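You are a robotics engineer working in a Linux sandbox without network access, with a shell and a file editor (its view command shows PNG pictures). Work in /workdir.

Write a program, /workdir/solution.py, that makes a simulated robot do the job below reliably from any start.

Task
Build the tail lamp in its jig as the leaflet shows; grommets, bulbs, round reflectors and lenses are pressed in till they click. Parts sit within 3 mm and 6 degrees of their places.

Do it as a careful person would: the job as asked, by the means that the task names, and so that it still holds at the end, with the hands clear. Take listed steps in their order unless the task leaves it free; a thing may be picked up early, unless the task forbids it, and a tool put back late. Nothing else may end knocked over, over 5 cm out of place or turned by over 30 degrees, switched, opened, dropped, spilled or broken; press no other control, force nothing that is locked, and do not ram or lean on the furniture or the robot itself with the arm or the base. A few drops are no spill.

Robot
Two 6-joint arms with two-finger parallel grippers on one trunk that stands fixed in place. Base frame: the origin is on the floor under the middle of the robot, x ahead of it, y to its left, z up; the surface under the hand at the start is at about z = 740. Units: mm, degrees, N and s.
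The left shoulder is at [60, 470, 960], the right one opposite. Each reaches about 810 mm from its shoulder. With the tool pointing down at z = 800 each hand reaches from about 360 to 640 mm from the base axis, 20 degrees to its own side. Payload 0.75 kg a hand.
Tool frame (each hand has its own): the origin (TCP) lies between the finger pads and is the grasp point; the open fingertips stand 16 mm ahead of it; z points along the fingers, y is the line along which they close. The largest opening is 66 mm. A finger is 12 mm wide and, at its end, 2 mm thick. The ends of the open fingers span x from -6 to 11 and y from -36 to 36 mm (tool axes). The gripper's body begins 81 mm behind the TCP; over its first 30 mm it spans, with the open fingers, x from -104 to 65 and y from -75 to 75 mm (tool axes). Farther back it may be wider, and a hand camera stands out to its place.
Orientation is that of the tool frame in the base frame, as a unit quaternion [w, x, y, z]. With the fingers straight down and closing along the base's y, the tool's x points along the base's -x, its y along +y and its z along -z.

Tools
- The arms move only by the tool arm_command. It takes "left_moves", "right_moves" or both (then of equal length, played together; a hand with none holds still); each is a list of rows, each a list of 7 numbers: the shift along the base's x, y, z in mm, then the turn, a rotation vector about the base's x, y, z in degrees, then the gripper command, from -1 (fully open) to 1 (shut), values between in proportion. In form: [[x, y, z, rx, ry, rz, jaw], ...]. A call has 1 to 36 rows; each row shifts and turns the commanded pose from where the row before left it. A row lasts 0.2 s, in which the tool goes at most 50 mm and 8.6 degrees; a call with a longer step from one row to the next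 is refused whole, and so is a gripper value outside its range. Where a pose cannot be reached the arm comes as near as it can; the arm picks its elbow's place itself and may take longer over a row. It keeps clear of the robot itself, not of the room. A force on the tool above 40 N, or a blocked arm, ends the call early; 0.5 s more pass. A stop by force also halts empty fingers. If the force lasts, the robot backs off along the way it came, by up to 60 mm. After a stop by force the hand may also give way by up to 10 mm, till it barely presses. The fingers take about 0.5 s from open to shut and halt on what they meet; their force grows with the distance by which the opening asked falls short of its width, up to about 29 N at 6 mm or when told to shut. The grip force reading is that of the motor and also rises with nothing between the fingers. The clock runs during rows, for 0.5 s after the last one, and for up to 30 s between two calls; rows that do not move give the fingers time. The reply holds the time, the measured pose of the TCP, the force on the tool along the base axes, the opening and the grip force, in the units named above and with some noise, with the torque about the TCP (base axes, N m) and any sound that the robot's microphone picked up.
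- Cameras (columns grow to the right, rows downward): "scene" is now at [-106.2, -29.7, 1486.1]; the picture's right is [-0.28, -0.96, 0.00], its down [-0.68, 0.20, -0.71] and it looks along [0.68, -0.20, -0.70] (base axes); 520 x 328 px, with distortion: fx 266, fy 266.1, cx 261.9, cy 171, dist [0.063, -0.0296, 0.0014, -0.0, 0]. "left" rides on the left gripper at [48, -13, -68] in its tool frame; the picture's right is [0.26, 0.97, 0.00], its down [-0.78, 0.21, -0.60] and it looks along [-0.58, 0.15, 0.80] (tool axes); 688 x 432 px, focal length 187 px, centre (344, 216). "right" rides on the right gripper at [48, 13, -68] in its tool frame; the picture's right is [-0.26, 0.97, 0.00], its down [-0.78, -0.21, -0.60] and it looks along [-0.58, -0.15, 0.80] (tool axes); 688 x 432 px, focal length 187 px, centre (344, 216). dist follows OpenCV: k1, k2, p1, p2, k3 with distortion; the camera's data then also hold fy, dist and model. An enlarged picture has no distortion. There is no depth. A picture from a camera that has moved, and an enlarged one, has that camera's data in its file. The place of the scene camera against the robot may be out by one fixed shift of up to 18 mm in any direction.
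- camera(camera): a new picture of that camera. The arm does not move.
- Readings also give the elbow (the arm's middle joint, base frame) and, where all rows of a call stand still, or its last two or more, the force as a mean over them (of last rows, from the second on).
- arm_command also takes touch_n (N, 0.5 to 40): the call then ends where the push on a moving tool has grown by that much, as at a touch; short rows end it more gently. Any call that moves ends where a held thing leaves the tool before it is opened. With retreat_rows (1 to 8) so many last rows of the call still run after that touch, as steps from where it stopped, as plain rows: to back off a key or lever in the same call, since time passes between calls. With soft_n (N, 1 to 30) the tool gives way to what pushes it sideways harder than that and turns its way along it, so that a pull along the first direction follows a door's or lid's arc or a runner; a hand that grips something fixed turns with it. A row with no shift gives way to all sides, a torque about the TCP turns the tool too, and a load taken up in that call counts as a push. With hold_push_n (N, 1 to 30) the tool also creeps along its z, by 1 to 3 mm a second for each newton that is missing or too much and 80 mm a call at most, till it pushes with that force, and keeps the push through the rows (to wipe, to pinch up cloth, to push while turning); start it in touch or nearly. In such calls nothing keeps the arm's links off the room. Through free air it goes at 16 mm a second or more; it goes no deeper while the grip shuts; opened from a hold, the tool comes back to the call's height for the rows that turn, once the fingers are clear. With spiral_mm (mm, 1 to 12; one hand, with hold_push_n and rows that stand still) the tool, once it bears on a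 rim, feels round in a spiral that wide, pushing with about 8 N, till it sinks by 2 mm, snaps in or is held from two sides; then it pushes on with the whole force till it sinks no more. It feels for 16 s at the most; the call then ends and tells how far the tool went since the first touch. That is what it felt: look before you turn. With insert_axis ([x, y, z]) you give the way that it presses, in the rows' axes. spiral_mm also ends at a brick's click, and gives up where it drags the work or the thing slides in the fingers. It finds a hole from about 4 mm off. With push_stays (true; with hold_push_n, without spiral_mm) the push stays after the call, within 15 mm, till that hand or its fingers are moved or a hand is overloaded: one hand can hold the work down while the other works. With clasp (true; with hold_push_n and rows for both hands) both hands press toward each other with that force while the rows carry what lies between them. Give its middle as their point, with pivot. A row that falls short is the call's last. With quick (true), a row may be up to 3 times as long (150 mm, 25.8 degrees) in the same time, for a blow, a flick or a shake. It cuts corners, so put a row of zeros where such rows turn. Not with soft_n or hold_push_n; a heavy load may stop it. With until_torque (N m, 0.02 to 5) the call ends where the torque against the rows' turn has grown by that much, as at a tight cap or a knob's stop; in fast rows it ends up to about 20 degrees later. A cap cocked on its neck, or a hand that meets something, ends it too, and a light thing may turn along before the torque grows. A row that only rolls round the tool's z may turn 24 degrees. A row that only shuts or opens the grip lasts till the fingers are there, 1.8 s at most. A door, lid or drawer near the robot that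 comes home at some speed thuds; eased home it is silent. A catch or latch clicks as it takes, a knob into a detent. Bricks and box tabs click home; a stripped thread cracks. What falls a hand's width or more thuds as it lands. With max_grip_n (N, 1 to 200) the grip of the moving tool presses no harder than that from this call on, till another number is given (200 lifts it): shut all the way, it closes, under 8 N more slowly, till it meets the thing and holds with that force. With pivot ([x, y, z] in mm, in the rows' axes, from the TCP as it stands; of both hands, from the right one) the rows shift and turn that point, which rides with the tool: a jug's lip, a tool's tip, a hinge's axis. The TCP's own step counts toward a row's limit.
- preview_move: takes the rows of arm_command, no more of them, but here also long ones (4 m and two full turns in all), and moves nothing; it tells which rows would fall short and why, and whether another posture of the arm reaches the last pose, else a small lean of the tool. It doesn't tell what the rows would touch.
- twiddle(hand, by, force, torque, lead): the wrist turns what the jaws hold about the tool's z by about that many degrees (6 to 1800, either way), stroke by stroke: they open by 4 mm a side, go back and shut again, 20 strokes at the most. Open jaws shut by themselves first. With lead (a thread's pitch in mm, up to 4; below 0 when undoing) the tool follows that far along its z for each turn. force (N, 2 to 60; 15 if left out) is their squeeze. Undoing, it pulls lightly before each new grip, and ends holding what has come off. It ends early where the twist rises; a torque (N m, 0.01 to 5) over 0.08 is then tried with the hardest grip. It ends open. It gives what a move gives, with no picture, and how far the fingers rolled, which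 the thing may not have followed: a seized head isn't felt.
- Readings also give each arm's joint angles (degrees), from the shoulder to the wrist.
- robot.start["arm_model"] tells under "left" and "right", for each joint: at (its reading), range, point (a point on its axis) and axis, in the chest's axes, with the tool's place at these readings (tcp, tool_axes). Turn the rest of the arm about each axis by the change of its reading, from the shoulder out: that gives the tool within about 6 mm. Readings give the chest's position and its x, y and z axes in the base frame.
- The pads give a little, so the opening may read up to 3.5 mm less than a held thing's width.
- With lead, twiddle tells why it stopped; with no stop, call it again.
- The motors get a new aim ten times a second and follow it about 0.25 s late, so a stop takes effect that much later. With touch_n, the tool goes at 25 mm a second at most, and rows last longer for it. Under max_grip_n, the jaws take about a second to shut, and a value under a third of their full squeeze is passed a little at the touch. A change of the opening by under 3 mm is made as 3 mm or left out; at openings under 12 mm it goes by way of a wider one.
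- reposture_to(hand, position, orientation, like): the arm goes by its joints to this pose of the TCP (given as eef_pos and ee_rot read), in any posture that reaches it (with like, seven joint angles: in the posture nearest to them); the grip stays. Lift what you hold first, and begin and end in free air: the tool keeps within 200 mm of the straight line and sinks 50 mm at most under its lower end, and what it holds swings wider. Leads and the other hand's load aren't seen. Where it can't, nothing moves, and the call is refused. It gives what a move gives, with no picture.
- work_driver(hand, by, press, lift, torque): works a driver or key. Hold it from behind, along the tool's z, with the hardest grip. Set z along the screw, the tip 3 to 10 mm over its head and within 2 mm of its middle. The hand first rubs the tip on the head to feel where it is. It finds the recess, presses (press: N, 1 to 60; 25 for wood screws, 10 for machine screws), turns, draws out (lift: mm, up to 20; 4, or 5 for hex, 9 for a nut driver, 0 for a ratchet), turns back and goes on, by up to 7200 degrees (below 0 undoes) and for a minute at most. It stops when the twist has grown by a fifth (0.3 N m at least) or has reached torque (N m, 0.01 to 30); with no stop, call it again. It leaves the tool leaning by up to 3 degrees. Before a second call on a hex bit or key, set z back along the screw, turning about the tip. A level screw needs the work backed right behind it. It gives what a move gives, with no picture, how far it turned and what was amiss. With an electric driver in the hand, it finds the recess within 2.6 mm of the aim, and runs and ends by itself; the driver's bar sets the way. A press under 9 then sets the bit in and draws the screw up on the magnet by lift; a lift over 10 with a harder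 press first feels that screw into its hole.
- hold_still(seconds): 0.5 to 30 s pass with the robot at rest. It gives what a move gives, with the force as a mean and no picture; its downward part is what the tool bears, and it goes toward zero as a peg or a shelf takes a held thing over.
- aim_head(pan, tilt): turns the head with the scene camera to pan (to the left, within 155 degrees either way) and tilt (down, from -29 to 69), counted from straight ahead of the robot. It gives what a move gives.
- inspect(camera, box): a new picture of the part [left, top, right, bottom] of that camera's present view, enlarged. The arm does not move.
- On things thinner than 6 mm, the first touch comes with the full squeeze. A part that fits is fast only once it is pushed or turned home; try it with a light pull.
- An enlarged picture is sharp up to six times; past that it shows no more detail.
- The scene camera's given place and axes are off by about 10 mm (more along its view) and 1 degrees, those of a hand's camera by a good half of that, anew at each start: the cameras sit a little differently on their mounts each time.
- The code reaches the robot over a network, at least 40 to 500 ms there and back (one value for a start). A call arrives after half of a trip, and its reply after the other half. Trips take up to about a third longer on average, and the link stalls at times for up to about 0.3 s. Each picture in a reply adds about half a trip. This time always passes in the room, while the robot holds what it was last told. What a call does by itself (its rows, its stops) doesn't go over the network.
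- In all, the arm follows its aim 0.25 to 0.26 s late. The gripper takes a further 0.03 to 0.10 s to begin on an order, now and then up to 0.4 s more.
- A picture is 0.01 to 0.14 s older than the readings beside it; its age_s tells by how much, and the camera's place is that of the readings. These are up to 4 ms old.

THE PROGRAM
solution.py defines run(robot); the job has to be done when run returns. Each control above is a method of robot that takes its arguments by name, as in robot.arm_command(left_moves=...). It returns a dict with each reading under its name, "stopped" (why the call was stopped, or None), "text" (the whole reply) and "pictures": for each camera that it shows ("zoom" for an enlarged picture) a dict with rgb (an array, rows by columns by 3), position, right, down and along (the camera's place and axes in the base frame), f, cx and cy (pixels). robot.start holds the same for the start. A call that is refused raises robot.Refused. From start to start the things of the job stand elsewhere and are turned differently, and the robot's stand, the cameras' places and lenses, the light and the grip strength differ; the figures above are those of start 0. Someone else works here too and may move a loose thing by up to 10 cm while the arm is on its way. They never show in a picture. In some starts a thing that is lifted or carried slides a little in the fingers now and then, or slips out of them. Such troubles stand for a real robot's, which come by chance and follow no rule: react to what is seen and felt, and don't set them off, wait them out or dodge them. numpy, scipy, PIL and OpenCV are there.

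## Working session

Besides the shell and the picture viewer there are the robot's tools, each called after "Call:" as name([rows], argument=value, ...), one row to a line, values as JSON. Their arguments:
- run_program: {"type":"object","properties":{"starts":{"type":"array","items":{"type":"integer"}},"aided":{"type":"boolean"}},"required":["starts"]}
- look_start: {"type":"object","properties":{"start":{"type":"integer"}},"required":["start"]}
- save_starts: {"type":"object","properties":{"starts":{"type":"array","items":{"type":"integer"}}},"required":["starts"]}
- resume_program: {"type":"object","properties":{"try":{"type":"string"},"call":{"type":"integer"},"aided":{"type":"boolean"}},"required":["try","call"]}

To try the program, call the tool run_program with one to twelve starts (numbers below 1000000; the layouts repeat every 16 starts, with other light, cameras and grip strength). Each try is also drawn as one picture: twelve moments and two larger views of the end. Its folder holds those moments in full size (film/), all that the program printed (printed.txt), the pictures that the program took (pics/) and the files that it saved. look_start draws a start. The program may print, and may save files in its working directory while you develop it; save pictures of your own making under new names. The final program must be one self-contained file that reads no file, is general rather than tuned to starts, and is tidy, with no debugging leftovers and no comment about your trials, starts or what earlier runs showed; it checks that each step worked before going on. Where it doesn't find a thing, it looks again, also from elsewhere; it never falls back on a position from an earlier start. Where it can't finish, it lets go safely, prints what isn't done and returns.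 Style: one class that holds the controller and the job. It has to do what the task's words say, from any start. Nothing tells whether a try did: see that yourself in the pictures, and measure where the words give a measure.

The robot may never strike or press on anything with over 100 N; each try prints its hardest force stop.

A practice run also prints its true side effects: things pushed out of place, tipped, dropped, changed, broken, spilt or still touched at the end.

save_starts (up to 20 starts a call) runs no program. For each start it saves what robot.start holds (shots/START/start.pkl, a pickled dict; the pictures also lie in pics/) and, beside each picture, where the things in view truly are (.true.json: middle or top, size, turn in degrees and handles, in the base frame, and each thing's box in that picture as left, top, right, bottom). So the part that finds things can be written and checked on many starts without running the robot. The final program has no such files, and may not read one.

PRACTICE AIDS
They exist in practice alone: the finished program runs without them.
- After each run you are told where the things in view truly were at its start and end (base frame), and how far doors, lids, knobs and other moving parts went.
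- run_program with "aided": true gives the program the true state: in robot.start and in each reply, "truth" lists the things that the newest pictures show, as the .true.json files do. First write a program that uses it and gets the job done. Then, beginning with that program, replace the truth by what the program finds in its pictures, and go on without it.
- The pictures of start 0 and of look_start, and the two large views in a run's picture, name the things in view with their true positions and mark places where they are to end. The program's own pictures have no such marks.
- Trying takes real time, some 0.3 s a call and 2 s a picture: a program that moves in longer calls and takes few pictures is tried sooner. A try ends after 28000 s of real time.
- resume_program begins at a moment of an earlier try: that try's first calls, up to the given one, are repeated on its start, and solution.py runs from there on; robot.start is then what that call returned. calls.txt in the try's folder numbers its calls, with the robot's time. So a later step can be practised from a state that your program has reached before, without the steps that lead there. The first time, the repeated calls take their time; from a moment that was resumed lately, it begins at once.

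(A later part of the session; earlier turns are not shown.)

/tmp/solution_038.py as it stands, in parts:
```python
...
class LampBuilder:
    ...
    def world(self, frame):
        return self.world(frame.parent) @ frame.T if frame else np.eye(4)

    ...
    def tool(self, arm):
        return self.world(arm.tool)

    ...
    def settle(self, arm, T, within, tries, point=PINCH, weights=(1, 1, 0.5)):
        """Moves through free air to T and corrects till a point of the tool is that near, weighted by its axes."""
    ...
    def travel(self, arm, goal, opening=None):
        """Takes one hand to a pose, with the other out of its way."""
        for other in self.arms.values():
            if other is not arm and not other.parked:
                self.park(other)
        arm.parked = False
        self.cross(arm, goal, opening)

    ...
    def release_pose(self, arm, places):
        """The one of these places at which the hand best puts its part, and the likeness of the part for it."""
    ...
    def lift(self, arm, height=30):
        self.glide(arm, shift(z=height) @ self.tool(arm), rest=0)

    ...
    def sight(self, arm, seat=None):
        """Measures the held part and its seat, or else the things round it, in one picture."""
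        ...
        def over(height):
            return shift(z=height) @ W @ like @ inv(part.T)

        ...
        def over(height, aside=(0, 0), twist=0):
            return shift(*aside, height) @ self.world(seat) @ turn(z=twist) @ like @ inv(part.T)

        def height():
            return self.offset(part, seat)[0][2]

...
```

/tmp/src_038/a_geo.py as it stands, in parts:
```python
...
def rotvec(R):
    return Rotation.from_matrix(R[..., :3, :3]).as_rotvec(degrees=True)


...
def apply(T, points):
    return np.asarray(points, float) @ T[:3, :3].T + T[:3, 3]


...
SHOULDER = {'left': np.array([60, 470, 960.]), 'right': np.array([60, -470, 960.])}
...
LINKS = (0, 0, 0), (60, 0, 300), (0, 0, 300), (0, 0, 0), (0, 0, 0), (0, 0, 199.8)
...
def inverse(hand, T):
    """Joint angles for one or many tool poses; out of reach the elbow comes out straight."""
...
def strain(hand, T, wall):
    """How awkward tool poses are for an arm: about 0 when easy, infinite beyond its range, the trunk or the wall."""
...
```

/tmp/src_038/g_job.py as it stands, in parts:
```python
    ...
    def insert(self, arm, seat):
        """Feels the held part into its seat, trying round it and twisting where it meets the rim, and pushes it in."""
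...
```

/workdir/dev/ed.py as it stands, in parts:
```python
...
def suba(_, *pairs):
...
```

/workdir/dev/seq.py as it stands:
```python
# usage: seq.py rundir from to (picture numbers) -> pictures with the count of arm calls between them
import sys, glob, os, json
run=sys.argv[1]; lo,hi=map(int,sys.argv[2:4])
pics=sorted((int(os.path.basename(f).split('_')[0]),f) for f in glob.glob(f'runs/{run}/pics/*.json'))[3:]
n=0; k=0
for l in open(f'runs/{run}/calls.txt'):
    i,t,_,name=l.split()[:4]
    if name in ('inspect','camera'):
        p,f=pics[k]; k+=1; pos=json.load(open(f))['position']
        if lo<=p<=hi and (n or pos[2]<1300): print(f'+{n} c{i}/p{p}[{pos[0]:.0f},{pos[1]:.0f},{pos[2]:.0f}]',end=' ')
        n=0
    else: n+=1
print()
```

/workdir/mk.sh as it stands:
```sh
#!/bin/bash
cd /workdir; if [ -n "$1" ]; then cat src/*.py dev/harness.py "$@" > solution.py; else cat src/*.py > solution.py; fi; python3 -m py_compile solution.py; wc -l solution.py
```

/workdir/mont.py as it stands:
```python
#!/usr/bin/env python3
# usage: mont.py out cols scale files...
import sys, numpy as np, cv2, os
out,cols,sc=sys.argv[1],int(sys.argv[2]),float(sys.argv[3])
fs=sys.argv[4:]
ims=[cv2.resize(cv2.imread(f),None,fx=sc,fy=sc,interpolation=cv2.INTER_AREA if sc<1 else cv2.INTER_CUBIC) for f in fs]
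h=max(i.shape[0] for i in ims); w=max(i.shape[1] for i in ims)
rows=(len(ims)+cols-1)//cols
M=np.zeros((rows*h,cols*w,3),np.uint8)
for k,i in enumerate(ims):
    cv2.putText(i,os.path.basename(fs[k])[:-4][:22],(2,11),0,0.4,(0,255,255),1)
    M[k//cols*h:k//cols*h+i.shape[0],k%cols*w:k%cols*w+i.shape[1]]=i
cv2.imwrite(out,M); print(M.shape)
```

```bash
cd /workdir && P=runs/040_start132/pics; python3 mont.py /tmp/m.png 3 0.7 $P/187_zoom.png $P/189_zoom.png $P/190_right.png; cat > solution.py <<'E'
def run(robot):
    box = [290, 140, 420, 230]
    def show(r):
        print({k: r.get(k) for k in ('clock', 'right_eef_pos', 'right_ee_rot', 'right_opening', 'right_gripper_force', 'heard', 'stopped')})
    show(robot.start)
    robot.inspect(camera='right', box=box)
    for k in range(4):
        show(robot.arm_command(right_moves=[[0, 0, 4, 0, 0, 0, 1], [0, 0, 0, 0, 0, 0, 1]]))
        robot.inspect(camera='right', box=box)
    show(robot.hold_still(seconds=2))
    robot.inspect(camera='right', box=box)
E
```

```text
(302, 1446, 3)
```

Call:
resume_program(try="039_start132", call=158)

```text
start 132: the program ran to its end; ended at 273 s after 11 calls; force stops 0; side effects: lamp grommet is still touched; picture: runs/041_start132/film.png
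truly, at the start (base frame, mm): lamp jig middle [571.0, -12.0, 756.0], turned -14.0 degrees; lamp housing middle [633.0, 269.0, 764.0], turned -89.0 degrees; reflector bowl middle [706.0, -182.0, 757.0], turned -164.0 degrees; reflector bowl middle [720.0, -313.0, 757.0], turned 124.0 degrees; reflector bowl middle [655.0, -366.0, 762.0], turned -90.0 degrees; reflector bowl middle [654.0, -530.0, 753.0], turned -148.0 degrees; steel collar middle [401.0, -296.0, 761.0], turned 10.0 degrees; steel collar middle [438.0, -304.0, 761.0], turned -64.0 degrees; steel collar middle [400.0, -488.0, 749.0], turned -176.0 degrees; amber bulb middle [494.0, -203.0, 770.0], turned -56.0 degrees; white bulb middle [522.0, -300.0, 770.0], turned 3.0 degrees; white bulb middle [407.0, -379.0, 770.0], turned 103.0 degrees; amber bulb middle [550.0, -446.0, 770.0], turned -104.0 degrees; amber lens middle [524.0, 187.0, 767.0], turned -89.0 degrees; red lens middle [522.0, 317.0, 767.0], turned -89.0 degrees; amber lens middle [439.0, 186.0, 767.0], turned -89.0 degrees
truly, at the end (base frame, mm): lamp jig middle [460.0, -1.0, 756.0], turned -4.0 degrees; lamp housing middle [460.0, 0.0, 777.0], turned -4.0 degrees; reflector bowl middle [706.0, -182.0, 757.0], turned -164.0 degrees; reflector bowl middle [720.0, -313.0, 757.0], turned 124.0 degrees; reflector bowl middle [655.0, -366.0, 762.0], turned -90.0 degrees; reflector bowl middle [654.0, -530.0, 753.0], turned -148.0 degrees; steel collar middle [401.0, -296.0, 761.0], turned 10.0 degrees; steel collar middle [438.0, -304.0, 761.0], turned -64.0 degrees; amber lens middle [524.0, 187.0, 767.0], turned -89.0 degrees; red lens middle [522.0, 317.0, 767.0], turned -89.0 degrees; amber lens middle [439.0, 186.0, 767.0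], turned -89.0 degrees; round reflector middle [424.0, 332.0, 758.0], turned 158.0 degrees; round reflector middle [509.0, 460.0, 749.0], turned 27.0 degrees; rubber grommet middle [473.0, -259.0, 757.0], turned 128.0 degrees; rubber grommet middle [370.0, 61.0, 781.0], turned -70.0 degrees; rubber grommet middle [355.0, -220.0, 748.0], turned -146.0 degrees
{'clock': 265.3, 'right_eef_pos': [371.4, 62.1, 790.9], 'right_ee_rot': [0.097, -0.647, 0.754, 0.057], 'right_opening': 20.6, 'right_gripper_force': 17.4, 'heard': None, 'stopped': None}
{'clock': 266.6, 'right_eef_pos': [371.0, 61.2, 791.1], 'right_ee_rot': [0.095, -0.647, 0.754, 0.055], 'right_opening': 20.6, 'right_gripper_force': 17.4, 'heard': None, 'stopped': None}
{'clock': 267.7, 'right_eef_pos': [370.8, 60.6, 792.4], 'right_ee_rot': [0.092, -0.647, 0.755, 0.054], 'right_opening': 20.6, 'right_gripper_force': 16.9, 'heard': None, 'stopped': None}
{'clock': 268.8, 'right_eef_pos': [371.2, 61.4, 796.1], 'right_ee_rot': [0.095, -0.648, 0.754, 0.055], 'right_opening': 20.6, 'right_gripper_force': 17.2, 'heard': None, 'stopped': None}
{'clock': 269.9, 'right_eef_pos': [369.7, 59.7, 797.4], 'right_ee_rot': [0.089, -0.648, 0.754, 0.054], 'right_opening': 20.6, 'right_gripper_force': 17.2, 'heard': None, 'stopped': None}
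{'clock': 272.6, 'right_eef_pos': [370.2, 60.1, 798.6], 'right_ee_rot': [0.09, -0.648, 0.754, 0.054], 'right_opening': 20.6, 'right_gripper_force': 17.2, 'heard': None, 'stopped': None}
```

```bash
cd /workdir && cp /tmp/solution_038.py solution.py && P=runs/040_start132/pics && python3 mont.py /tmp/m.png 3 0.7 $P/187_zoom.png $P/189_zoom.png $P/190_right.png runs/041_start132/pics/*zoom.png
```

```text
(1208, 1446, 3)
```

View /tmp/m.png

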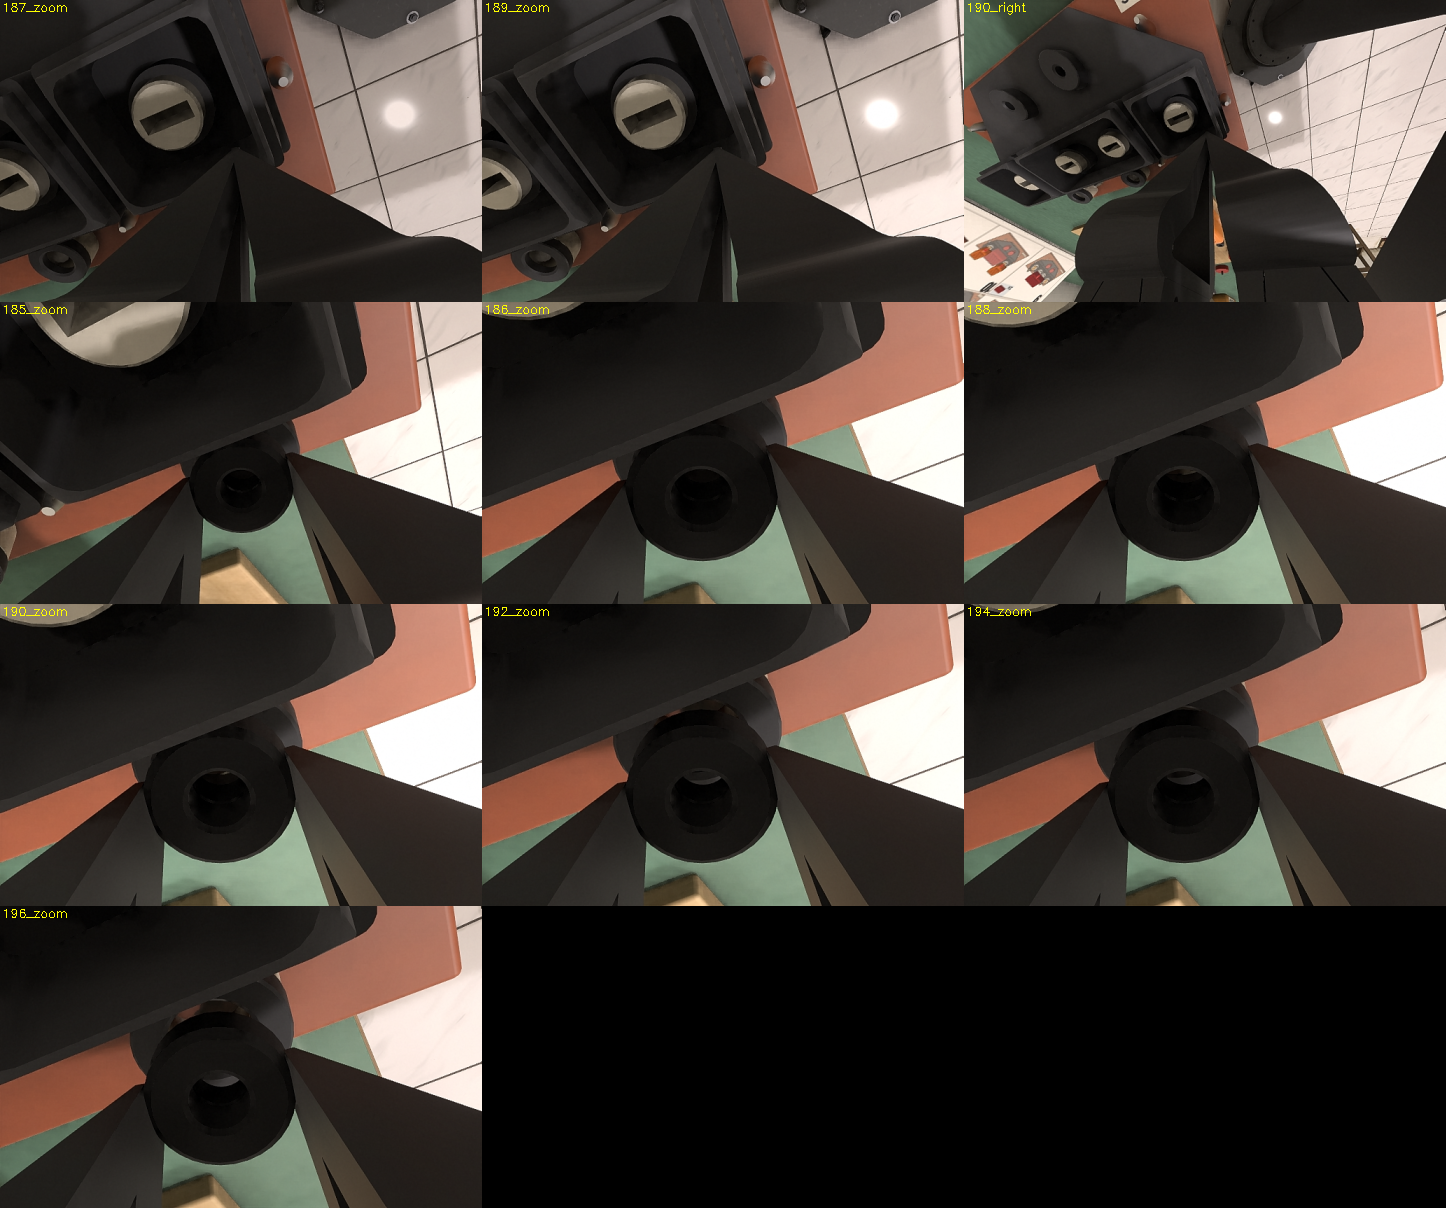

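```bash
cd /workdir; grep -n "^def inverse" -A26 solution.py; sed -n 1403,1442p solution.py; grep -n "^LIMITS\|^RANGE\|^REACH\|^DROOP\|^SAG\|^FRICTION" solution.py; for s in 129:038 133:039; do python3 dev/seq.py ${s#*:}_start${s%:*} 100 1200 | tr ' ' '\n' | grep -B14 -A0 ",14[0-9][0-9]\]" | tr '\n' ' ' | cut -c1-900; echo; done
```

```text
111:def inverse(hand, T):
112-    """Joint angles for one or many tool poses; out of reach the elbow comes out straight."""
113-    wrist = T[..., :3, 3] - LINKS[5][2] * T[..., :3, 2] - SHOULDER[hand]
114-    upper, fore, span = norm(LINKS[1]), LINKS[2][2], norm(wrist, axis=-1)
115-    crook = np.arctan2(LINKS[1][0], LINKS[1][2])
116-    waist = np.arctan2(wrist[..., 1], wrist[..., 0])
117-    elbow = np.arccos(np.clip((span ** 2 - upper ** 2 - fore ** 2) / (2 * upper * fore), -1, 1)) + crook
118-    shoulder = (np.arccos(wrist[..., 2] / span) - crook
119-                - np.arccos(np.clip((span ** 2 + upper ** 2 - fore ** 2) / (2 * upper * span), -1, 1)))
120-    M = Rotation.from_euler('ZY', np.stack([waist, shoulder + elbow], -1)).inv().as_matrix() @ T[..., :3, :3]
121-    return np.degrees(np.stack([waist, shoulder, elbow, np.arctan2(M[..., 1, 2], M[..., 0, 2]),
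122-                                np.arccos(M[..., 2, 2].clip(-1, 1)), np.arctan2(M[..., 2, 1], -M[..., 2, 0])], -1))
123-
124-
125-def strain(hand, T, wall):
126-    """How awkward tool poses are for an arm: about 0 when easy, infinite beyond its range, the trunk or the wall."""
127-    q = inverse(hand, T)
128-    room = np.concatenate([np.minimum(q - [-120, -60, 30, -125, 14, -165], [120, 68, 165, 125, 118, 165] - q),
129-                           leeway(T, wall)], -1)
130-    cost = np.maximum(1 - room / [1, 7, 25, 80, 20, 30, 15, 25], 0) ** 2 @ [1, 4, 2, 1, 1, 1, 1, 1]
131-    return np.where((room > 0).all(-1), cost, np.inf)
132-
133-
134-def leeway(T, wall):
135-    """How much nearer the hand and wrist may come to the robot's trunk and to the wall on its right."""
136-    P = HULL @ np.swapaxes(T[..., :3, :3], -1, -2) + T[..., None, :3, 3]
137-    trunk = (P[..., 0] + (P[..., 2] - 920).clip(0)).min(-1) - 183
    def crowding(relief, tools, opening):
        """How near to things the hand comes at each of these poses: 0 when clear, infinite when it touches."""
        cost = np.zeros(len(tools))
        fingers, body = hand_points(opening)
        for points, levels in ((fingers, zip(relief, (0, 0, 0, 0), (np.inf, 2, 0.7, 0.2))),
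                               (body, zip(relief[-1:] * 3, (0, 6, 15), (np.inf, 1, 0.3)))):
            P = points @ tools[:, :3, :3].transpose(0, 2, 1) + tools[:, None, :3, 3]
            for height, room, price in levels:
                cost[(P[..., 2] - sample(height.T, P[..., :2] - GRID) < room).any(1)] += price
        return cost

    def reach_costs(self, tools):
        """For each hand, how awkward it is to come down on each of these tool poses."""
        slant, roll = 180 - lean(tools), np.degrees(np.arcsin(abs(tools[:, 2, 1]).clip(0, 1)))
        costs = np.full((2, len(tools)), np.inf)
        for row, hand in zip(costs, HANDS):
            span = norm(tools[:, :3, 3] - LINKS[5][2] * tools[:, :3, 2] - SHOULDER[hand], axis=1)
            fair = np.flatnonzero((slant < 65) & (roll < 46) & (span < 600))
            if len(fair):
                row[fair] = (np.maximum(*(strain(hand, shift(z=z) @ tools[fair], self.wall) for z in (0, 30)))
                             + (slant[fair] / 45) ** 4 + (roll[fair] / 20) ** 2)
        return costs

    def pose_costs(self, relief, tools, opening, touch=np.inf):
        """For each hand, the cost of these tool poses by reach and by room; `touch` is that of touching something."""
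        costs = self.reach_costs(tools)
        fair = np.flatnonzero(np.isfinite(costs).any(0))
        costs[:, fair] += self.crowding(relief, tools[fair], min(opening, 66)).clip(0, touch)
        return costs

    def place_costs(self, relief, name, W):
        """The cost of having a part at W, for each hand, each likeness of the part and each grasp."""
        G = self.grasps[name]
        costs = np.zeros((2, *G.poses.shape[:2]))
        for width in set(G.widths):
            tools = W @ G.poses[:, G.widths == width]
            costs[..., G.widths == width] = self.pose_costs(relief, tools.reshape(-1, 4, 4), width + 8).reshape(
                2, *tools.shape[:2])
        return costs + G.levers / 2

727:FRICTION = np.array([0.28, 0.66, 0.46, 0.15, 0.12, 0.3])  # degrees by which a moving joint trails its aim
728:DROOP = np.array([0, 1.07, 0.91, 0, -0.23, 0])  # degrees by which the joints hang off their aim at mid reach
729:SAG = np.array([0.63, 1.43, 0.2, 0.3])  # and how that grows with their levers
c853/p909[425,280,857] +9 c863/p920[403,-21,891] +2 c866/p923[405,-20,872] +9 c876/p933[403,-19,863] +9 c886/p943[398,-17,879] +2 c889/p946[389,-14,886] +5 c895/p952[427,577,846] +8 c904/p961[-112,-0,1473] 

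c578/p622[301,3,892] +1 c580/p625[325,-340,885] +1 c582/p627[412,-353,892] +7 c590/p635[416,-351,881] +2 c593/p638[363,-6,913] +1 c595/p640[366,-9,895] +12 c608/p653[366,-4,910] +1 c610/p655[-112,0,1473] 
```

```bash
cd /workdir && cat > /tmp/r.py <<'E'
import sys, pickle, glob; sys.path.insert(0,'/workdir')
import numpy as np, solution as S
from scipy.spatial.transform import Rotation as R
def T(p,q):
    M=np.eye(4); M[:3,:3]=R.from_quat(np.roll(q,-1)).as_matrix(); M[:3,3]=p; return M
a=T([371.4,62.1,790.9],[0.097,-0.647,0.754,0.057]); b=T([355.3,36.9,807.4],[-0.025,-0.659,0.75,-0.042])
print('turn',np.linalg.norm(S.rotvec(np.linalg.inv(a)@b)).round(1))
want=b.copy(); want[:3,3]+=S.apply(a,S.PINCH)+[0,0,8]-S.apply(b,S.PINCH)
for n,M in (('before',a),('after',b),('wanted',want)):
    span=np.linalg.norm(M[:3,3]-S.LINKS[5][2]*M[:3,2]-S.SHOULDER['right'])
    print(n,S.inverse('right',M).round(1),'span',span.round(0),S.strain('right',M,-2000))
print('max span',np.linalg.norm(S.LINKS[1])+S.LINKS[2][2])
E
python3 /tmp/r.py; cat dev/ed.py | head -30
```

```text
turn 18.1
before [ 58.8  57.4  49.1   3.1  60.9 -23.7] span 573.0 0.11311473810567914
after [ 61.   69.   21.9  -3.6  93.3 -21.7] span 603.0 inf
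wanted [ 60.9  75.4  11.3  -3.6  97.6 -22. ] span 636.0 inf
max span 605.9411708155671
def sub(f,*pairs):
    f='/workdir/src/'+f+'.py' if '/' not in f else f; s=open(f).read()
    for a,b in zip(pairs[::2],pairs[1::2]):
        assert s.count(a)==1,(s.count(a),a); s=s.replace(a,b)
    open(f,'w').write(s)
def redef(f,text,name=None):
    """replace function(s) by name"""
    import re
    f='/workdir/src/'+f+'.py'; s=open(f).read(); text=text.strip('\n')
    ind=re.match(r' *',text).group(); name=name or re.search(r"def (\w+)",text).group(1)
    m=re.search(r'^(%s@staticmethod\n)?%sdef %s\(.*\n(?:(?:%s .*)?\n)*'%(ind,ind,name,ind),s,re.M); assert m,name
    tail=len(m.group())-len(m.group().rstrip('\n'))
    open(f,'w').write(s[:m.start()]+text+'\n'*tail+s[m.end():])
def suba(_, *pairs):
    import glob
    texts={f:open(f).read() for f in glob.glob('/workdir/src/*.py')}
    for a,b in zip(pairs[::2],pairs[1::2]):
        hits=[f for f in texts if a in texts[f]]
        if len(hits)!=1 or texts[hits[0]].count(a)!=1:
            print('MISS',len(hits),a[:90]); continue
        texts[hits[0]]=texts[hits[0]].replace(a,b)
    for f,s in texts.items(): open(f,'w').write(s)
```

```bash
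cd /workdir && cat > dev/e12.py <<'E'
import sys; sys.path.insert(0,'/workdir/dev')
from ed import suba
suba(0,
'''        def enters(aside, twist):
''','''        def hover(spare, aside, within, tries):
            """Brings the part over the rim; for a large turn or one beyond its reach the hand first backs off."""
            nonlocal like
            T = over(how.entry + spare, aside)
            if norm(rotvec(inv(T) @ self.tool(arm))) > 15 or np.isinf(strain(arm.hand, T, self.wall)):
                self.lift(arm, max(how.entry + 6 - height(), 0))
                like = self.release_pose(arm, [self.world(seat)])[1]
                self.travel(arm, over(how.entry + 22))
                self.sight(arm, seat)
            return self.settle(arm, over(how.entry + spare, aside), within, tries, part.T[:3, 3])

        def enters(aside, twist):
''',
'''        if norm(rotvec(inv(over(0)) @ self.tool(arm))) > 25:
            self.travel(arm, over(how.entry + 22))
''','',
'''                self.settle(arm, over(how.entry + 6), 2, 2, part.T[:3, 3])
''','''                hover(6, (0, 0), 2, 2)
''',
'''            if self.settle(arm, over(how.entry + 3, aside), 1, 4, part.T[:3, 3])[2] > 5:
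''','''            if hover(3, aside, 1, 4)[2] > 5:
''')
E
python3 dev/e12.py && ./mk.sh && python3 -m py_compile solution.py && diff /tmp/solution_038.py solution.py; cp solution.py /tmp/solution_042.py
```

```text
2146 solution.py
1877a1878,1888
>         def hover(spare, aside, within, tries):
>             """Brings the part over the rim; for a large turn or one beyond its reach the hand first backs off."""
>             nonlocal like
>             T = over(how.entry + spare, aside)
>             if norm(rotvec(inv(T) @ self.tool(arm))) > 15 or np.isinf(strain(arm.hand, T, self.wall)):
>                 self.lift(arm, max(how.entry + 6 - height(), 0))
>                 like = self.release_pose(arm, [self.world(seat)])[1]
>                 self.travel(arm, over(how.entry + 22))
>                 self.sight(arm, seat)
>             return self.settle(arm, over(how.entry + spare, aside), within, tries, part.T[:3, 3])
> 
1888,1889d1898
<         if norm(rotvec(inv(over(0)) @ self.tool(arm))) > 25:
<             self.travel(arm, over(how.entry + 22))
1892c1901
<                 self.settle(arm, over(how.entry + 6), 2, 2, part.T[:3, 3])
---
>                 hover(6, (0, 0), 2, 2)
1894c1903
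<             if self.settle(arm, over(how.entry + 3, aside), 1, 4, part.T[:3, 3])[2] > 5:
---
>             if hover(3, aside, 1, 4)[2] > 5:
```

Call:
run_program(starts=[132,140,141,142,143,144,145,146])

```text
start 132: the program ran to its end; ended at 1589 s after 1013 calls; force stops 0; side effects: none; picture: runs/042_start132/film.png
truly, at the start (base frame, mm): lamp jig middle [571.0, -12.0, 756.0], turned -14.0 degrees; lamp housing middle [633.0, 269.0, 764.0], turned -89.0 degrees; reflector bowl middle [706.0, -182.0, 757.0], turned -164.0 degrees; reflector bowl middle [720.0, -313.0, 757.0], turned 124.0 degrees; reflector bowl middle [655.0, -366.0, 762.0], turned -90.0 degrees; reflector bowl middle [654.0, -530.0, 753.0], turned -148.0 degrees; steel collar middle [401.0, -296.0, 761.0], turned 10.0 degrees; steel collar middle [438.0, -304.0, 761.0], turned -64.0 degrees; steel collar middle [400.0, -488.0, 749.0], turned -176.0 degrees; amber bulb middle [494.0, -203.0, 770.0], turned -56.0 degrees; white bulb middle [522.0, -300.0, 770.0], turned 3.0 degrees; white bulb middle [407.0, -379.0, 770.0], turned 103.0 degrees; amber bulb middle [550.0, -446.0, 770.0], turned -104.0 degrees; amber lens middle [524.0, 187.0, 767.0], turned -89.0 degrees; red lens middle [522.0, 317.0, 767.0], turned -89.0 degrees; amber lens middle [439.0, 186.0, 767.0], turned -89.0 degrees
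truly, at the end (base frame, mm): lamp jig middle [462.0, -15.0, 756.0], turned -3.0 degrees; lamp housing middle [461.0, -14.0, 777.0], turned -3.0 degrees; steel collar middle [373.0, 49.0, 775.0], turned 5.0 degrees; steel collar middle [464.0, 44.0, 775.0], turned -77.0 degrees; steel collar middle [556.0, 39.0, 775.0], turned -117.0 degrees; amber bulb middle [370.0, 1.0, 794.0], turned -5.0 degrees; white bulb middle [489.0, -5.0, 794.0], turned 176.0 degrees; white bulb middle [435.0, -2.0, 794.0], turned -6.0 degrees; amber lens middle [370.0, 1.0, 803.0], turned -3.0 degrees; red lens middle [462.0, -4.0, 803.0], turned 177.0 degrees; amber lens middle [554.0, -8.0, 803.0], turned -3.0 degrees; round reflector middle [429.0, -60.0, 776.0], turned 42.0 degrees; round reflector middle [489.0, -63.0, 776.0], turned -171.0 degrees; rubber grommet middle [372.0, 49.0, 769.0], turned -84.0 degrees; rubber grommet middle [464.0, 44.0, 769.0], turned -55.0 degrees; rubber grommet middle [556.0, 40.0, 769.0], turned 35.0 degrees
Trying again: the amber bulb lies awkwardly in the fingers.
The tail lamp is built.

start 140: the program ran to its end; ended at 1324 s after 908 calls; force stops 0; side effects: none; picture: runs/042_start140/film.png
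truly, at the start (base frame, mm): lamp jig middle [453.0, -97.0, 756.0], turned -168.0 degrees; lamp housing middle [602.0, 269.0, 764.0], turned -8.0 degrees; reflector bowl middle [555.0, -272.0, 762.0], turned -90.0 degrees; reflector bowl middle [628.0, -342.0, 758.0], turned 22.0 degrees; reflector bowl middle [622.0, -413.0, 753.0], turned 92.0 degrees; reflector bowl middle [579.0, -483.0, 762.0], turned 173.0 degrees; steel collar middle [436.0, -342.0, 761.0], turned -152.0 degrees; steel collar middle [369.0, -336.0, 761.0], turned 58.0 degrees; steel collar middle [282.0, -491.0, 747.0], turned -111.0 degrees; amber bulb middle [369.0, -438.0, 770.0], turned -160.0 degrees; white bulb middle [537.0, -366.0, 770.0], turned 170.0 degrees; white bulb middle [312.0, -366.0, 770.0], turned -159.0 degrees; amber bulb middle [501.0, -518.0, 770.0], turned 116.0 degrees; amber lens middle [418.0, 149.0, 767.0], turned -97.0 degrees; red lens middle [434.0, 278.0, 767.0], turned -97.0 degrees; amber lens middle [334.0, 159.0, 767.0], turned -97.0 degrees
truly, at the end (base frame, mm): lamp jig middle [383.0, -18.0, 756.0], turned -178.0 degrees; lamp housing middle [382.0, -18.0, 777.0], turned -177.0 degrees; reflector bowl middle [410.0, -28.0, 789.0], turned -169.0 degrees; steel collar middle [293.0, -81.0, 775.0], turned -147.0 degrees; steel collar middle [477.0, -72.0, 775.0], turned 171.0 degrees; steel collar middle [385.0, -76.0, 775.0], turned 59.0 degrees; amber bulb middle [291.0, -33.0, 794.0], turned 1.0 degrees; amber lens middle [474.0, -24.0, 803.0], turned 3.0 degrees; red lens middle [382.0, -28.0, 803.0], turned 3.0 degrees; amber lens middle [291.0, -33.0, 803.0], turned -177.0 degrees; round reflector middle [410.0, 31.0, 776.0], turned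 -66.0 degrees; round reflector middle [350.0, 28.0, 776.0], turned -114.0 degrees; rubber grommet middle [293.0, -81.0, 769.0], turned -154.0 degrees; rubber grommet middle [385.0, -76.0, 769.0], turned -111.0 degrees; rubber grommet middle [477.0, -72.0, 769.0], turned 152.0 degrees; rusty pad pin middle [583.0, 604.0, 921.0], turned -105.0 degrees
The tail lamp is built.

start 141: the program ran to its end; ended at 1389 s after 950 calls; force stops 0; side effects: none; picture: runs/042_start141/film.png
truly, at the start (base frame, mm): lamp jig middle [525.0, -84.0, 756.0], turned 177.0 degrees; lamp housing middle [587.0, 254.0, 764.0], turned -92.0 degrees; reflector bowl middle [555.0, -222.0, 762.0], turned -90.0 degrees; reflector bowl middle [555.0, -294.0, 762.0], turned -90.0 degrees; reflector bowl middle [555.0, -366.0, 762.0], turned -90.0 degrees; reflector bowl middle [555.0, -533.0, 753.0], turned 133.0 degrees; steel collar middle [311.0, -367.0, 761.0], turned -118.0 degrees; steel collar middle [472.0, -258.0, 761.0], turned 66.0 degrees; steel collar middle [385.0, -480.0, 752.0], turned -176.0 degrees; amber bulb middle [369.0, -207.0, 759.0], turned -172.0 degrees; white bulb middle [392.0, -353.0, 770.0], turned 158.0 degrees; white bulb middle [445.0, -347.0, 770.0], turned -15.0 degrees; amber bulb middle [498.0, -448.0, 770.0], turned 34.0 degrees; amber lens middle [418.0, 190.0, 767.0], turned -90.0 degrees; red lens middle [418.0, 320.0, 767.0], turned -90.0 degrees; amber lens middle [333.0, 190.0, 767.0], turned -90.0 degrees
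truly, at the end (base frame, mm): lamp jig middle [393.0, -32.0, 756.0], turned -179.0 degrees; lamp housing middle [392.0, -33.0, 777.0], turned -179.0 degrees; reflector bowl middle [419.0, -42.0, 789.0], turned -87.0 degrees; reflector bowl middle [365.0, -44.0, 789.0], turned 139.0 degrees; steel collar middle [393.0, -91.0, 775.0], turned -103.0 degrees; steel collar middle [485.0, -89.0, 775.0], turned 62.0 degrees; steel collar middle [301.0, -93.0, 775.0], turned -125.0 degrees; amber bulb middle [484.0, -41.0, 794.0], turned 1.0 degrees; amber bulb middle [300.0, -45.0, 794.0], turned 0.0 degrees; amber lens middle [484.0, -41.0, 803.0], turned 1.0 degrees; red lens middle [392.0, -43.0, 803.0], turned 1.0 degrees; amber lens middle [300.0, -45.0, 803.0], turned 1.0 degrees; round reflector middle [361.0, 14.0, 776.0], turned 171.0 degrees; round reflector middle [421.0, 16.0, 776.0], turned 153.0 degrees; rubber grommet middle [301.0, -93.0, 769.0], turned -41.0 degrees; rubber grommet middle [485.0, -89.0, 769.0], turned 143.0 degrees
Trying again: the reflector is not where it was seen.
The tail lamp is built.

start 142: the program ran to its end; ended at 1603 s after 861 calls; force stops 0; side effects: none; picture: runs/042_start142/film.png
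truly, at the start (base frame, mm): lamp jig middle [490.0, -106.0, 756.0], turned 13.0 degrees; lamp housing middle [596.0, 168.0, 764.0], turned -91.0 degrees; reflector bowl middle [605.0, -322.0, 762.0], turned -90.0 degrees; reflector bowl middle [605.0, -394.0, 762.0], turned -90.0 degrees; reflector bowl middle [582.0, -474.0, 762.0], turned -84.0 degrees; reflector bowl middle [623.0, -625.0, 753.0], turned 123.0 degrees; steel collar middle [503.0, -438.0, 761.0], turned -144.0 degrees; steel collar middle [454.0, -384.0, 761.0], turned 149.0 degrees; steel collar middle [338.0, -379.0, 752.0], turned 68.0 degrees; amber bulb middle [443.0, -297.0, 770.0], turned -50.0 degrees; white bulb middle [664.0, -434.0, 761.0], turned 44.0 degrees; white bulb middle [500.0, -351.0, 770.0], turned 169.0 degrees; amber bulb middle [555.0, -615.0, 761.0], turned -2.0 degrees; amber lens middle [484.0, 90.0, 767.0], turned -91.0 degrees; red lens middle [453.0, 264.0, 767.0], turned 174.0 degrees; amber lens middle [399.0, 92.0, 767.0], turned -91.0 degrees
truly, at the end (base frame, mm): lamp jig middle [417.0, -74.0, 756.0], turned 2.0 degrees; lamp housing middle [416.0, -74.0, 777.0], turned 2.0 degrees; reflector bowl middle [389.0, -65.0, 789.0], turned -86.0 degrees; reflector bowl middle [508.0, -61.0, 789.0], turned -56.0 degrees; reflector bowl middle [324.0, -67.0, 789.0], turned -82.0 degrees; steel collar middle [506.0, -13.0, 775.0], turned 27.0 degrees; white bulb middle [389.0, -64.0, 794.0], turned 1.0 degrees; amber lens middle [324.0, -66.0, 803.0], turned 2.0 degrees; red lens middle [416.0, -64.0, 803.0], turned 2.0 degrees; amber lens middle [508.0, -61.0, 803.0], turned -179.0 degrees; round reflector middle [448.0, -121.0, 776.0], turned 174.0 degrees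; round reflector middle [388.0, -122.0, 776.0], turned -91.0 degrees; rubber grommet middle [507.0, -13.0, 769.0], turned -22.0 degrees; rubber grommet middle [323.0, -18.0, 769.0], turned 135.0 degrees; bulb parts board middle [498.0, -431.0, 752.0], turned -90.0 degrees
Trying again: something is in the way of the reflector.
The tail lamp is built.

start 143: the program ran to its end; ended at 1799 s after 1086 calls; force stops 1, the hardest at 40 N; side effects: none; picture: runs/042_start143/film.png
truly, at the start (base frame, mm): lamp jig middle [507.0, -111.0, 756.0], turned 8.0 degrees; lamp housing middle [548.0, 227.0, 764.0], turned -87.0 degrees; reflector bowl middle [319.0, -443.0, 762.0], turned -104.0 degrees; reflector bowl middle [532.0, -360.0, 762.0], turned -177.0 degrees; reflector bowl middle [622.0, -426.0, 753.0], turned 112.0 degrees; reflector bowl middle [458.0, -557.0, 753.0], turned 153.0 degrees; steel collar middle [471.0, -391.0, 761.0], turned -119.0 degrees; steel collar middle [387.0, -328.0, 761.0], turned 15.0 degrees; steel collar middle [617.0, -483.0, 747.0], turned -108.0 degrees; amber bulb middle [333.0, -283.0, 770.0], turned -172.0 degrees; white bulb middle [583.0, -343.0, 770.0], turned 56.0 degrees; white bulb middle [547.0, -450.0, 759.0], turned -12.0 degrees; amber bulb middle [509.0, -470.0, 759.0], turned 101.0 degrees; amber lens middle [430.0, 137.0, 767.0], turned -86.0 degrees; red lens middle [435.0, 270.0, 767.0], turned -87.0 degrees; amber lens middle [358.0, 136.0, 767.0], turned -87.0 degrees
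truly, at the end (base frame, mm): lamp jig middle [381.0, -30.0, 756.0], turned 4.0 degrees; lamp housing middle [380.0, -29.0, 777.0], turned 4.0 degrees; reflector bowl middle [407.0, -18.0, 789.0], turned -103.0 degrees; reflector bowl middle [472.0, -13.0, 789.0], turned 88.0 degrees; steel collar middle [285.0, 23.0, 775.0], turned 75.0 degrees; steel collar middle [468.0, 34.0, 775.0], turned -42.0 degrees; amber bulb middle [288.0, -25.0, 794.0], turned -176.0 degrees; white bulb middle [407.0, -18.0, 794.0], turned 2.0 degrees; white bulb middle [353.0, -21.0, 794.0], turned -176.0 degrees; amber lens middle [288.0, -25.0, 803.0], turned 4.0 degrees; red lens middle [380.0, -19.0, 803.0], turned -176.0 degrees; amber lens middle [472.0, -13.0, 803.0], turned 4.0 degrees; round reflector middle [413.0, -75.0, 776.0], turned -83.0 degrees; round reflector middle [354.0, -79.0, 776.0], turned -20.0 degrees; rubber grommet middle [377.0, 29.0, 769.0], turned 46.0 degrees; rubber grommet middle [469.0, 35.0, 769.0], turned 62.0 degrees
Trying again: the fingers did not close on the housing.
Trying again: the amber bulb lies awkwardly in the fingers.
Trying again: the fingers did not close on the reflector.
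Trying again: the red lens is not home.
The tail lamp is built.

start 144: the program ran to its end; ended at 1373 s after 873 calls; force stops 0; side effects: none; picture: runs/042_start144/film.png
truly, at the start (base frame, mm): lamp jig middle [422.0, -130.0, 756.0], turned 174.0 degrees; lamp housing middle [520.0, 169.0, 764.0], turned -89.0 degrees; reflector bowl middle [589.0, -327.0, 762.0], turned 82.0 degrees; reflector bowl middle [555.0, -394.0, 762.0], turned -90.0 degrees; reflector bowl middle [555.0, -466.0, 762.0], turned -90.0 degrees; reflector bowl middle [487.0, -624.0, 753.0], turned -118.0 degrees; steel collar middle [372.0, -364.0, 761.0], turned 92.0 degrees; steel collar middle [344.0, -451.0, 761.0], turned 167.0 degrees; steel collar middle [627.0, -503.0, 749.0], turned 110.0 degrees; amber bulb middle [316.0, -500.0, 770.0], turned -118.0 degrees; white bulb middle [501.0, -425.0, 770.0], turned -114.0 degrees; white bulb middle [345.0, -408.0, 770.0], turned 80.0 degrees; amber bulb middle [447.0, -558.0, 770.0], turned -76.0 degrees; amber lens middle [412.0, 87.0, 767.0], turned -89.0 degrees; red lens middle [410.0, 217.0, 767.0], turned -89.0 degrees; amber lens middle [327.0, 86.0, 767.0], turned -89.0 degrees
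truly, at the end (base frame, mm): lamp jig middle [398.0, -68.0, 756.0], turned 178.0 degrees; lamp housing middle [397.0, -69.0, 777.0], turned 178.0 degrees; reflector bowl middle [489.0, -82.0, 789.0], turned 106.0 degrees; reflector bowl middle [305.0, -77.0, 789.0], turned -74.0 degrees; steel collar middle [487.0, -130.0, 775.0], turned 72.0 degrees; steel collar middle [395.0, -127.0, 775.0], turned 171.0 degrees; steel collar middle [303.0, -125.0, 775.0], turned -148.0 degrees; white bulb middle [370.0, -78.0, 794.0], turned -2.0 degrees; white bulb middle [424.0, -80.0, 794.0], turned -3.0 degrees; amber lens middle [489.0, -82.0, 803.0], turned 178.0 degrees; red lens middle [397.0, -79.0, 803.0], turned -2.0 degrees; amber lens middle [305.0, -77.0, 803.0], turned -2.0 degrees; round reflector middle [368.0, -20.0, 776.0], turned 142.0 degrees; round reflector middle [428.0, -22.0, 776.0], turned 178.0 degrees; rubber grommet middle [303.0, -125.0, 769.0], turned -154.0 degrees; rubber grommet middle [487.0, -130.0, 769.0], turned -114.0 degrees
Trying again: the grommet is not where it was seen.
The tail lamp is built.

start 145: the program ran to its end; ended at 1430 s after 982 calls; force stops 0; side effects: none; picture: runs/042_start145/film.png
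truly, at the start (base frame, mm): lamp jig middle [580.0, -30.0, 756.0], turned -90.0 degrees; lamp housing middle [628.0, 277.0, 764.0], turned -88.0 degrees; reflector bowl middle [512.0, -459.0, 762.0], turned -104.0 degrees; reflector bowl middle [720.0, -263.0, 757.0], turned -156.0 degrees; reflector bowl middle [728.0, -379.0, 758.0], turned -160.0 degrees; reflector bowl middle [650.0, -489.0, 753.0], turned -179.0 degrees; steel collar middle [433.0, -276.0, 761.0], turned 147.0 degrees; steel collar middle [548.0, -268.0, 761.0], turned -103.0 degrees; amber bulb middle [421.0, -446.0, 770.0], turned -97.0 degrees; white bulb middle [619.0, -273.0, 770.0], turned 76.0 degrees; white bulb middle [497.0, -294.0, 770.0], turned -38.0 degrees; amber bulb middle [633.0, -435.0, 770.0], turned -36.0 degrees; amber lens middle [521.0, 193.0, 767.0], turned -88.0 degrees; red lens middle [517.0, 323.0, 767.0], turned -88.0 degrees; amber lens middle [436.0, 190.0, 767.0], turned -88.0 degrees; round reflector middle [502.0, 437.0, 749.0], turned -114.0 degrees
truly, at the end (base frame, mm): lamp jig middle [402.0, -28.0, 756.0], turned -91.0 degrees; lamp housing middle [403.0, -28.0, 777.0], turned -91.0 degrees; reflector bowl middle [412.0, -55.0, 789.0], turned 112.0 degrees; reflector bowl middle [414.0, 63.0, 789.0], turned -82.0 degrees; steel collar middle [460.0, -29.0, 775.0], turned -120.0 degrees; steel collar middle [458.0, -122.0, 775.0], turned -102.0 degrees; amber lens middle [415.0, 64.0, 803.0], turned -91.0 degrees; red lens middle [413.0, -28.0, 803.0], turned 89.0 degrees; amber lens middle [410.0, -120.0, 803.0], turned -92.0 degrees; round reflector middle [354.0, -57.0, 776.0], turned 134.0 degrees; round reflector middle [355.0, 3.0,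 776.0], turned 165.0 degrees; rubber grommet middle [458.0, -121.0, 769.0], turned -8.0 degrees
Trying again: the right hand fell short of its place.
The tail lamp is built.

start 146: the program ran to its end; ended at 1256 s after 807 calls; force stops 0; side effects: none; picture: runs/042_start146/film.png
truly, at the start (base frame, mm): lamp jig middle [420.0, -86.0, 756.0], turned -4.0 degrees; lamp housing middle [585.0, 200.0, 764.0], turned -86.0 degrees; reflector bowl middle [330.0, -282.0, 762.0], turned -92.0 degrees; reflector bowl middle [526.0, -407.0, 762.0], turned -163.0 degrees; reflector bowl middle [628.0, -510.0, 753.0], turned 80.0 degrees; reflector bowl middle [512.0, -535.0, 762.0], turned -15.0 degrees; steel collar middle [380.0, -448.0, 761.0], turned -180.0 degrees; steel collar middle [423.0, -434.0, 761.0], turned -112.0 degrees; steel collar middle [384.0, -557.0, 761.0], turned 24.0 degrees; amber bulb middle [360.0, -517.0, 770.0], turned 135.0 degrees; white bulb middle [451.0, -356.0, 770.0], turned -90.0 degrees; white bulb middle [512.0, -473.0, 770.0], turned 50.0 degrees; amber bulb middle [504.0, -606.0, 761.0], turned 105.0 degrees; amber lens middle [418.0, 90.0, 767.0], turned -90.0 degrees; red lens middle [442.0, 222.0, 767.0], turned -90.0 degrees; amber lens middle [333.0, 90.0, 767.0], turned -90.0 degrees
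truly, at the end (base frame, mm): lamp jig middle [372.0, -73.0, 756.0], turned -3.0 degrees; lamp housing middle [371.0, -72.0, 777.0], turned -4.0 degrees; reflector bowl middle [281.0, -56.0, 789.0], turned -89.0 degrees; steel collar middle [467.0, -20.0, 775.0], turned -2.0 degrees; white bulb middle [399.0, -63.0, 794.0], turned -3.0 degrees; amber lens middle [280.0, -56.0, 803.0], turned -4.0 degrees; red lens middle [372.0, -62.0, 803.0], turned -4.0 degrees; amber lens middle [464.0, -67.0, 803.0], turned 176.0 degrees; round reflector middle [339.0, -118.0, 776.0], turned 40.0 degrees; round reflector middle [398.0, -121.0, 776.0], turned 105.0 degrees; rubber grommet middle [283.0, -8.0, 769.0], turned -107.0 degrees; rubber grommet middle [467.0, -19.0, 769.0], turned -163.0 degrees; bulb parts board middle [435.0, -421.0, 752.0], turned -91.0 degrees; worn brake pad middle [583.0, 553.0, 907.0], turned -105.0 degrees; worn brake pad middle [587.0, 567.0, 907.0], turned 75.0 degrees
The tail lamp is built.
```

```bash
cd /workdir && python3 dev/inside.py /tmp/in.png 042 132:462,-4,-3 140:382,-28,-177 141:392,-43,-179 142:416,-64,2 143:380,-19,4 144:397,-79,178 145:413,-28,-91 146:372,-62,-4; P=runs/042_start143/pics; L=$(ls $P | grep 'zoom.png' | sort -n | tail -44 | head -32); python3 mont.py /tmp/m.png 8 0.28 $(for f in $L; do echo $P/$f; done); grep -v "arm_command$\|inspect$\|camera$\|aim_head$" runs/042_start143/calls.txt | head
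```

```text
(484, 1544, 3)
```

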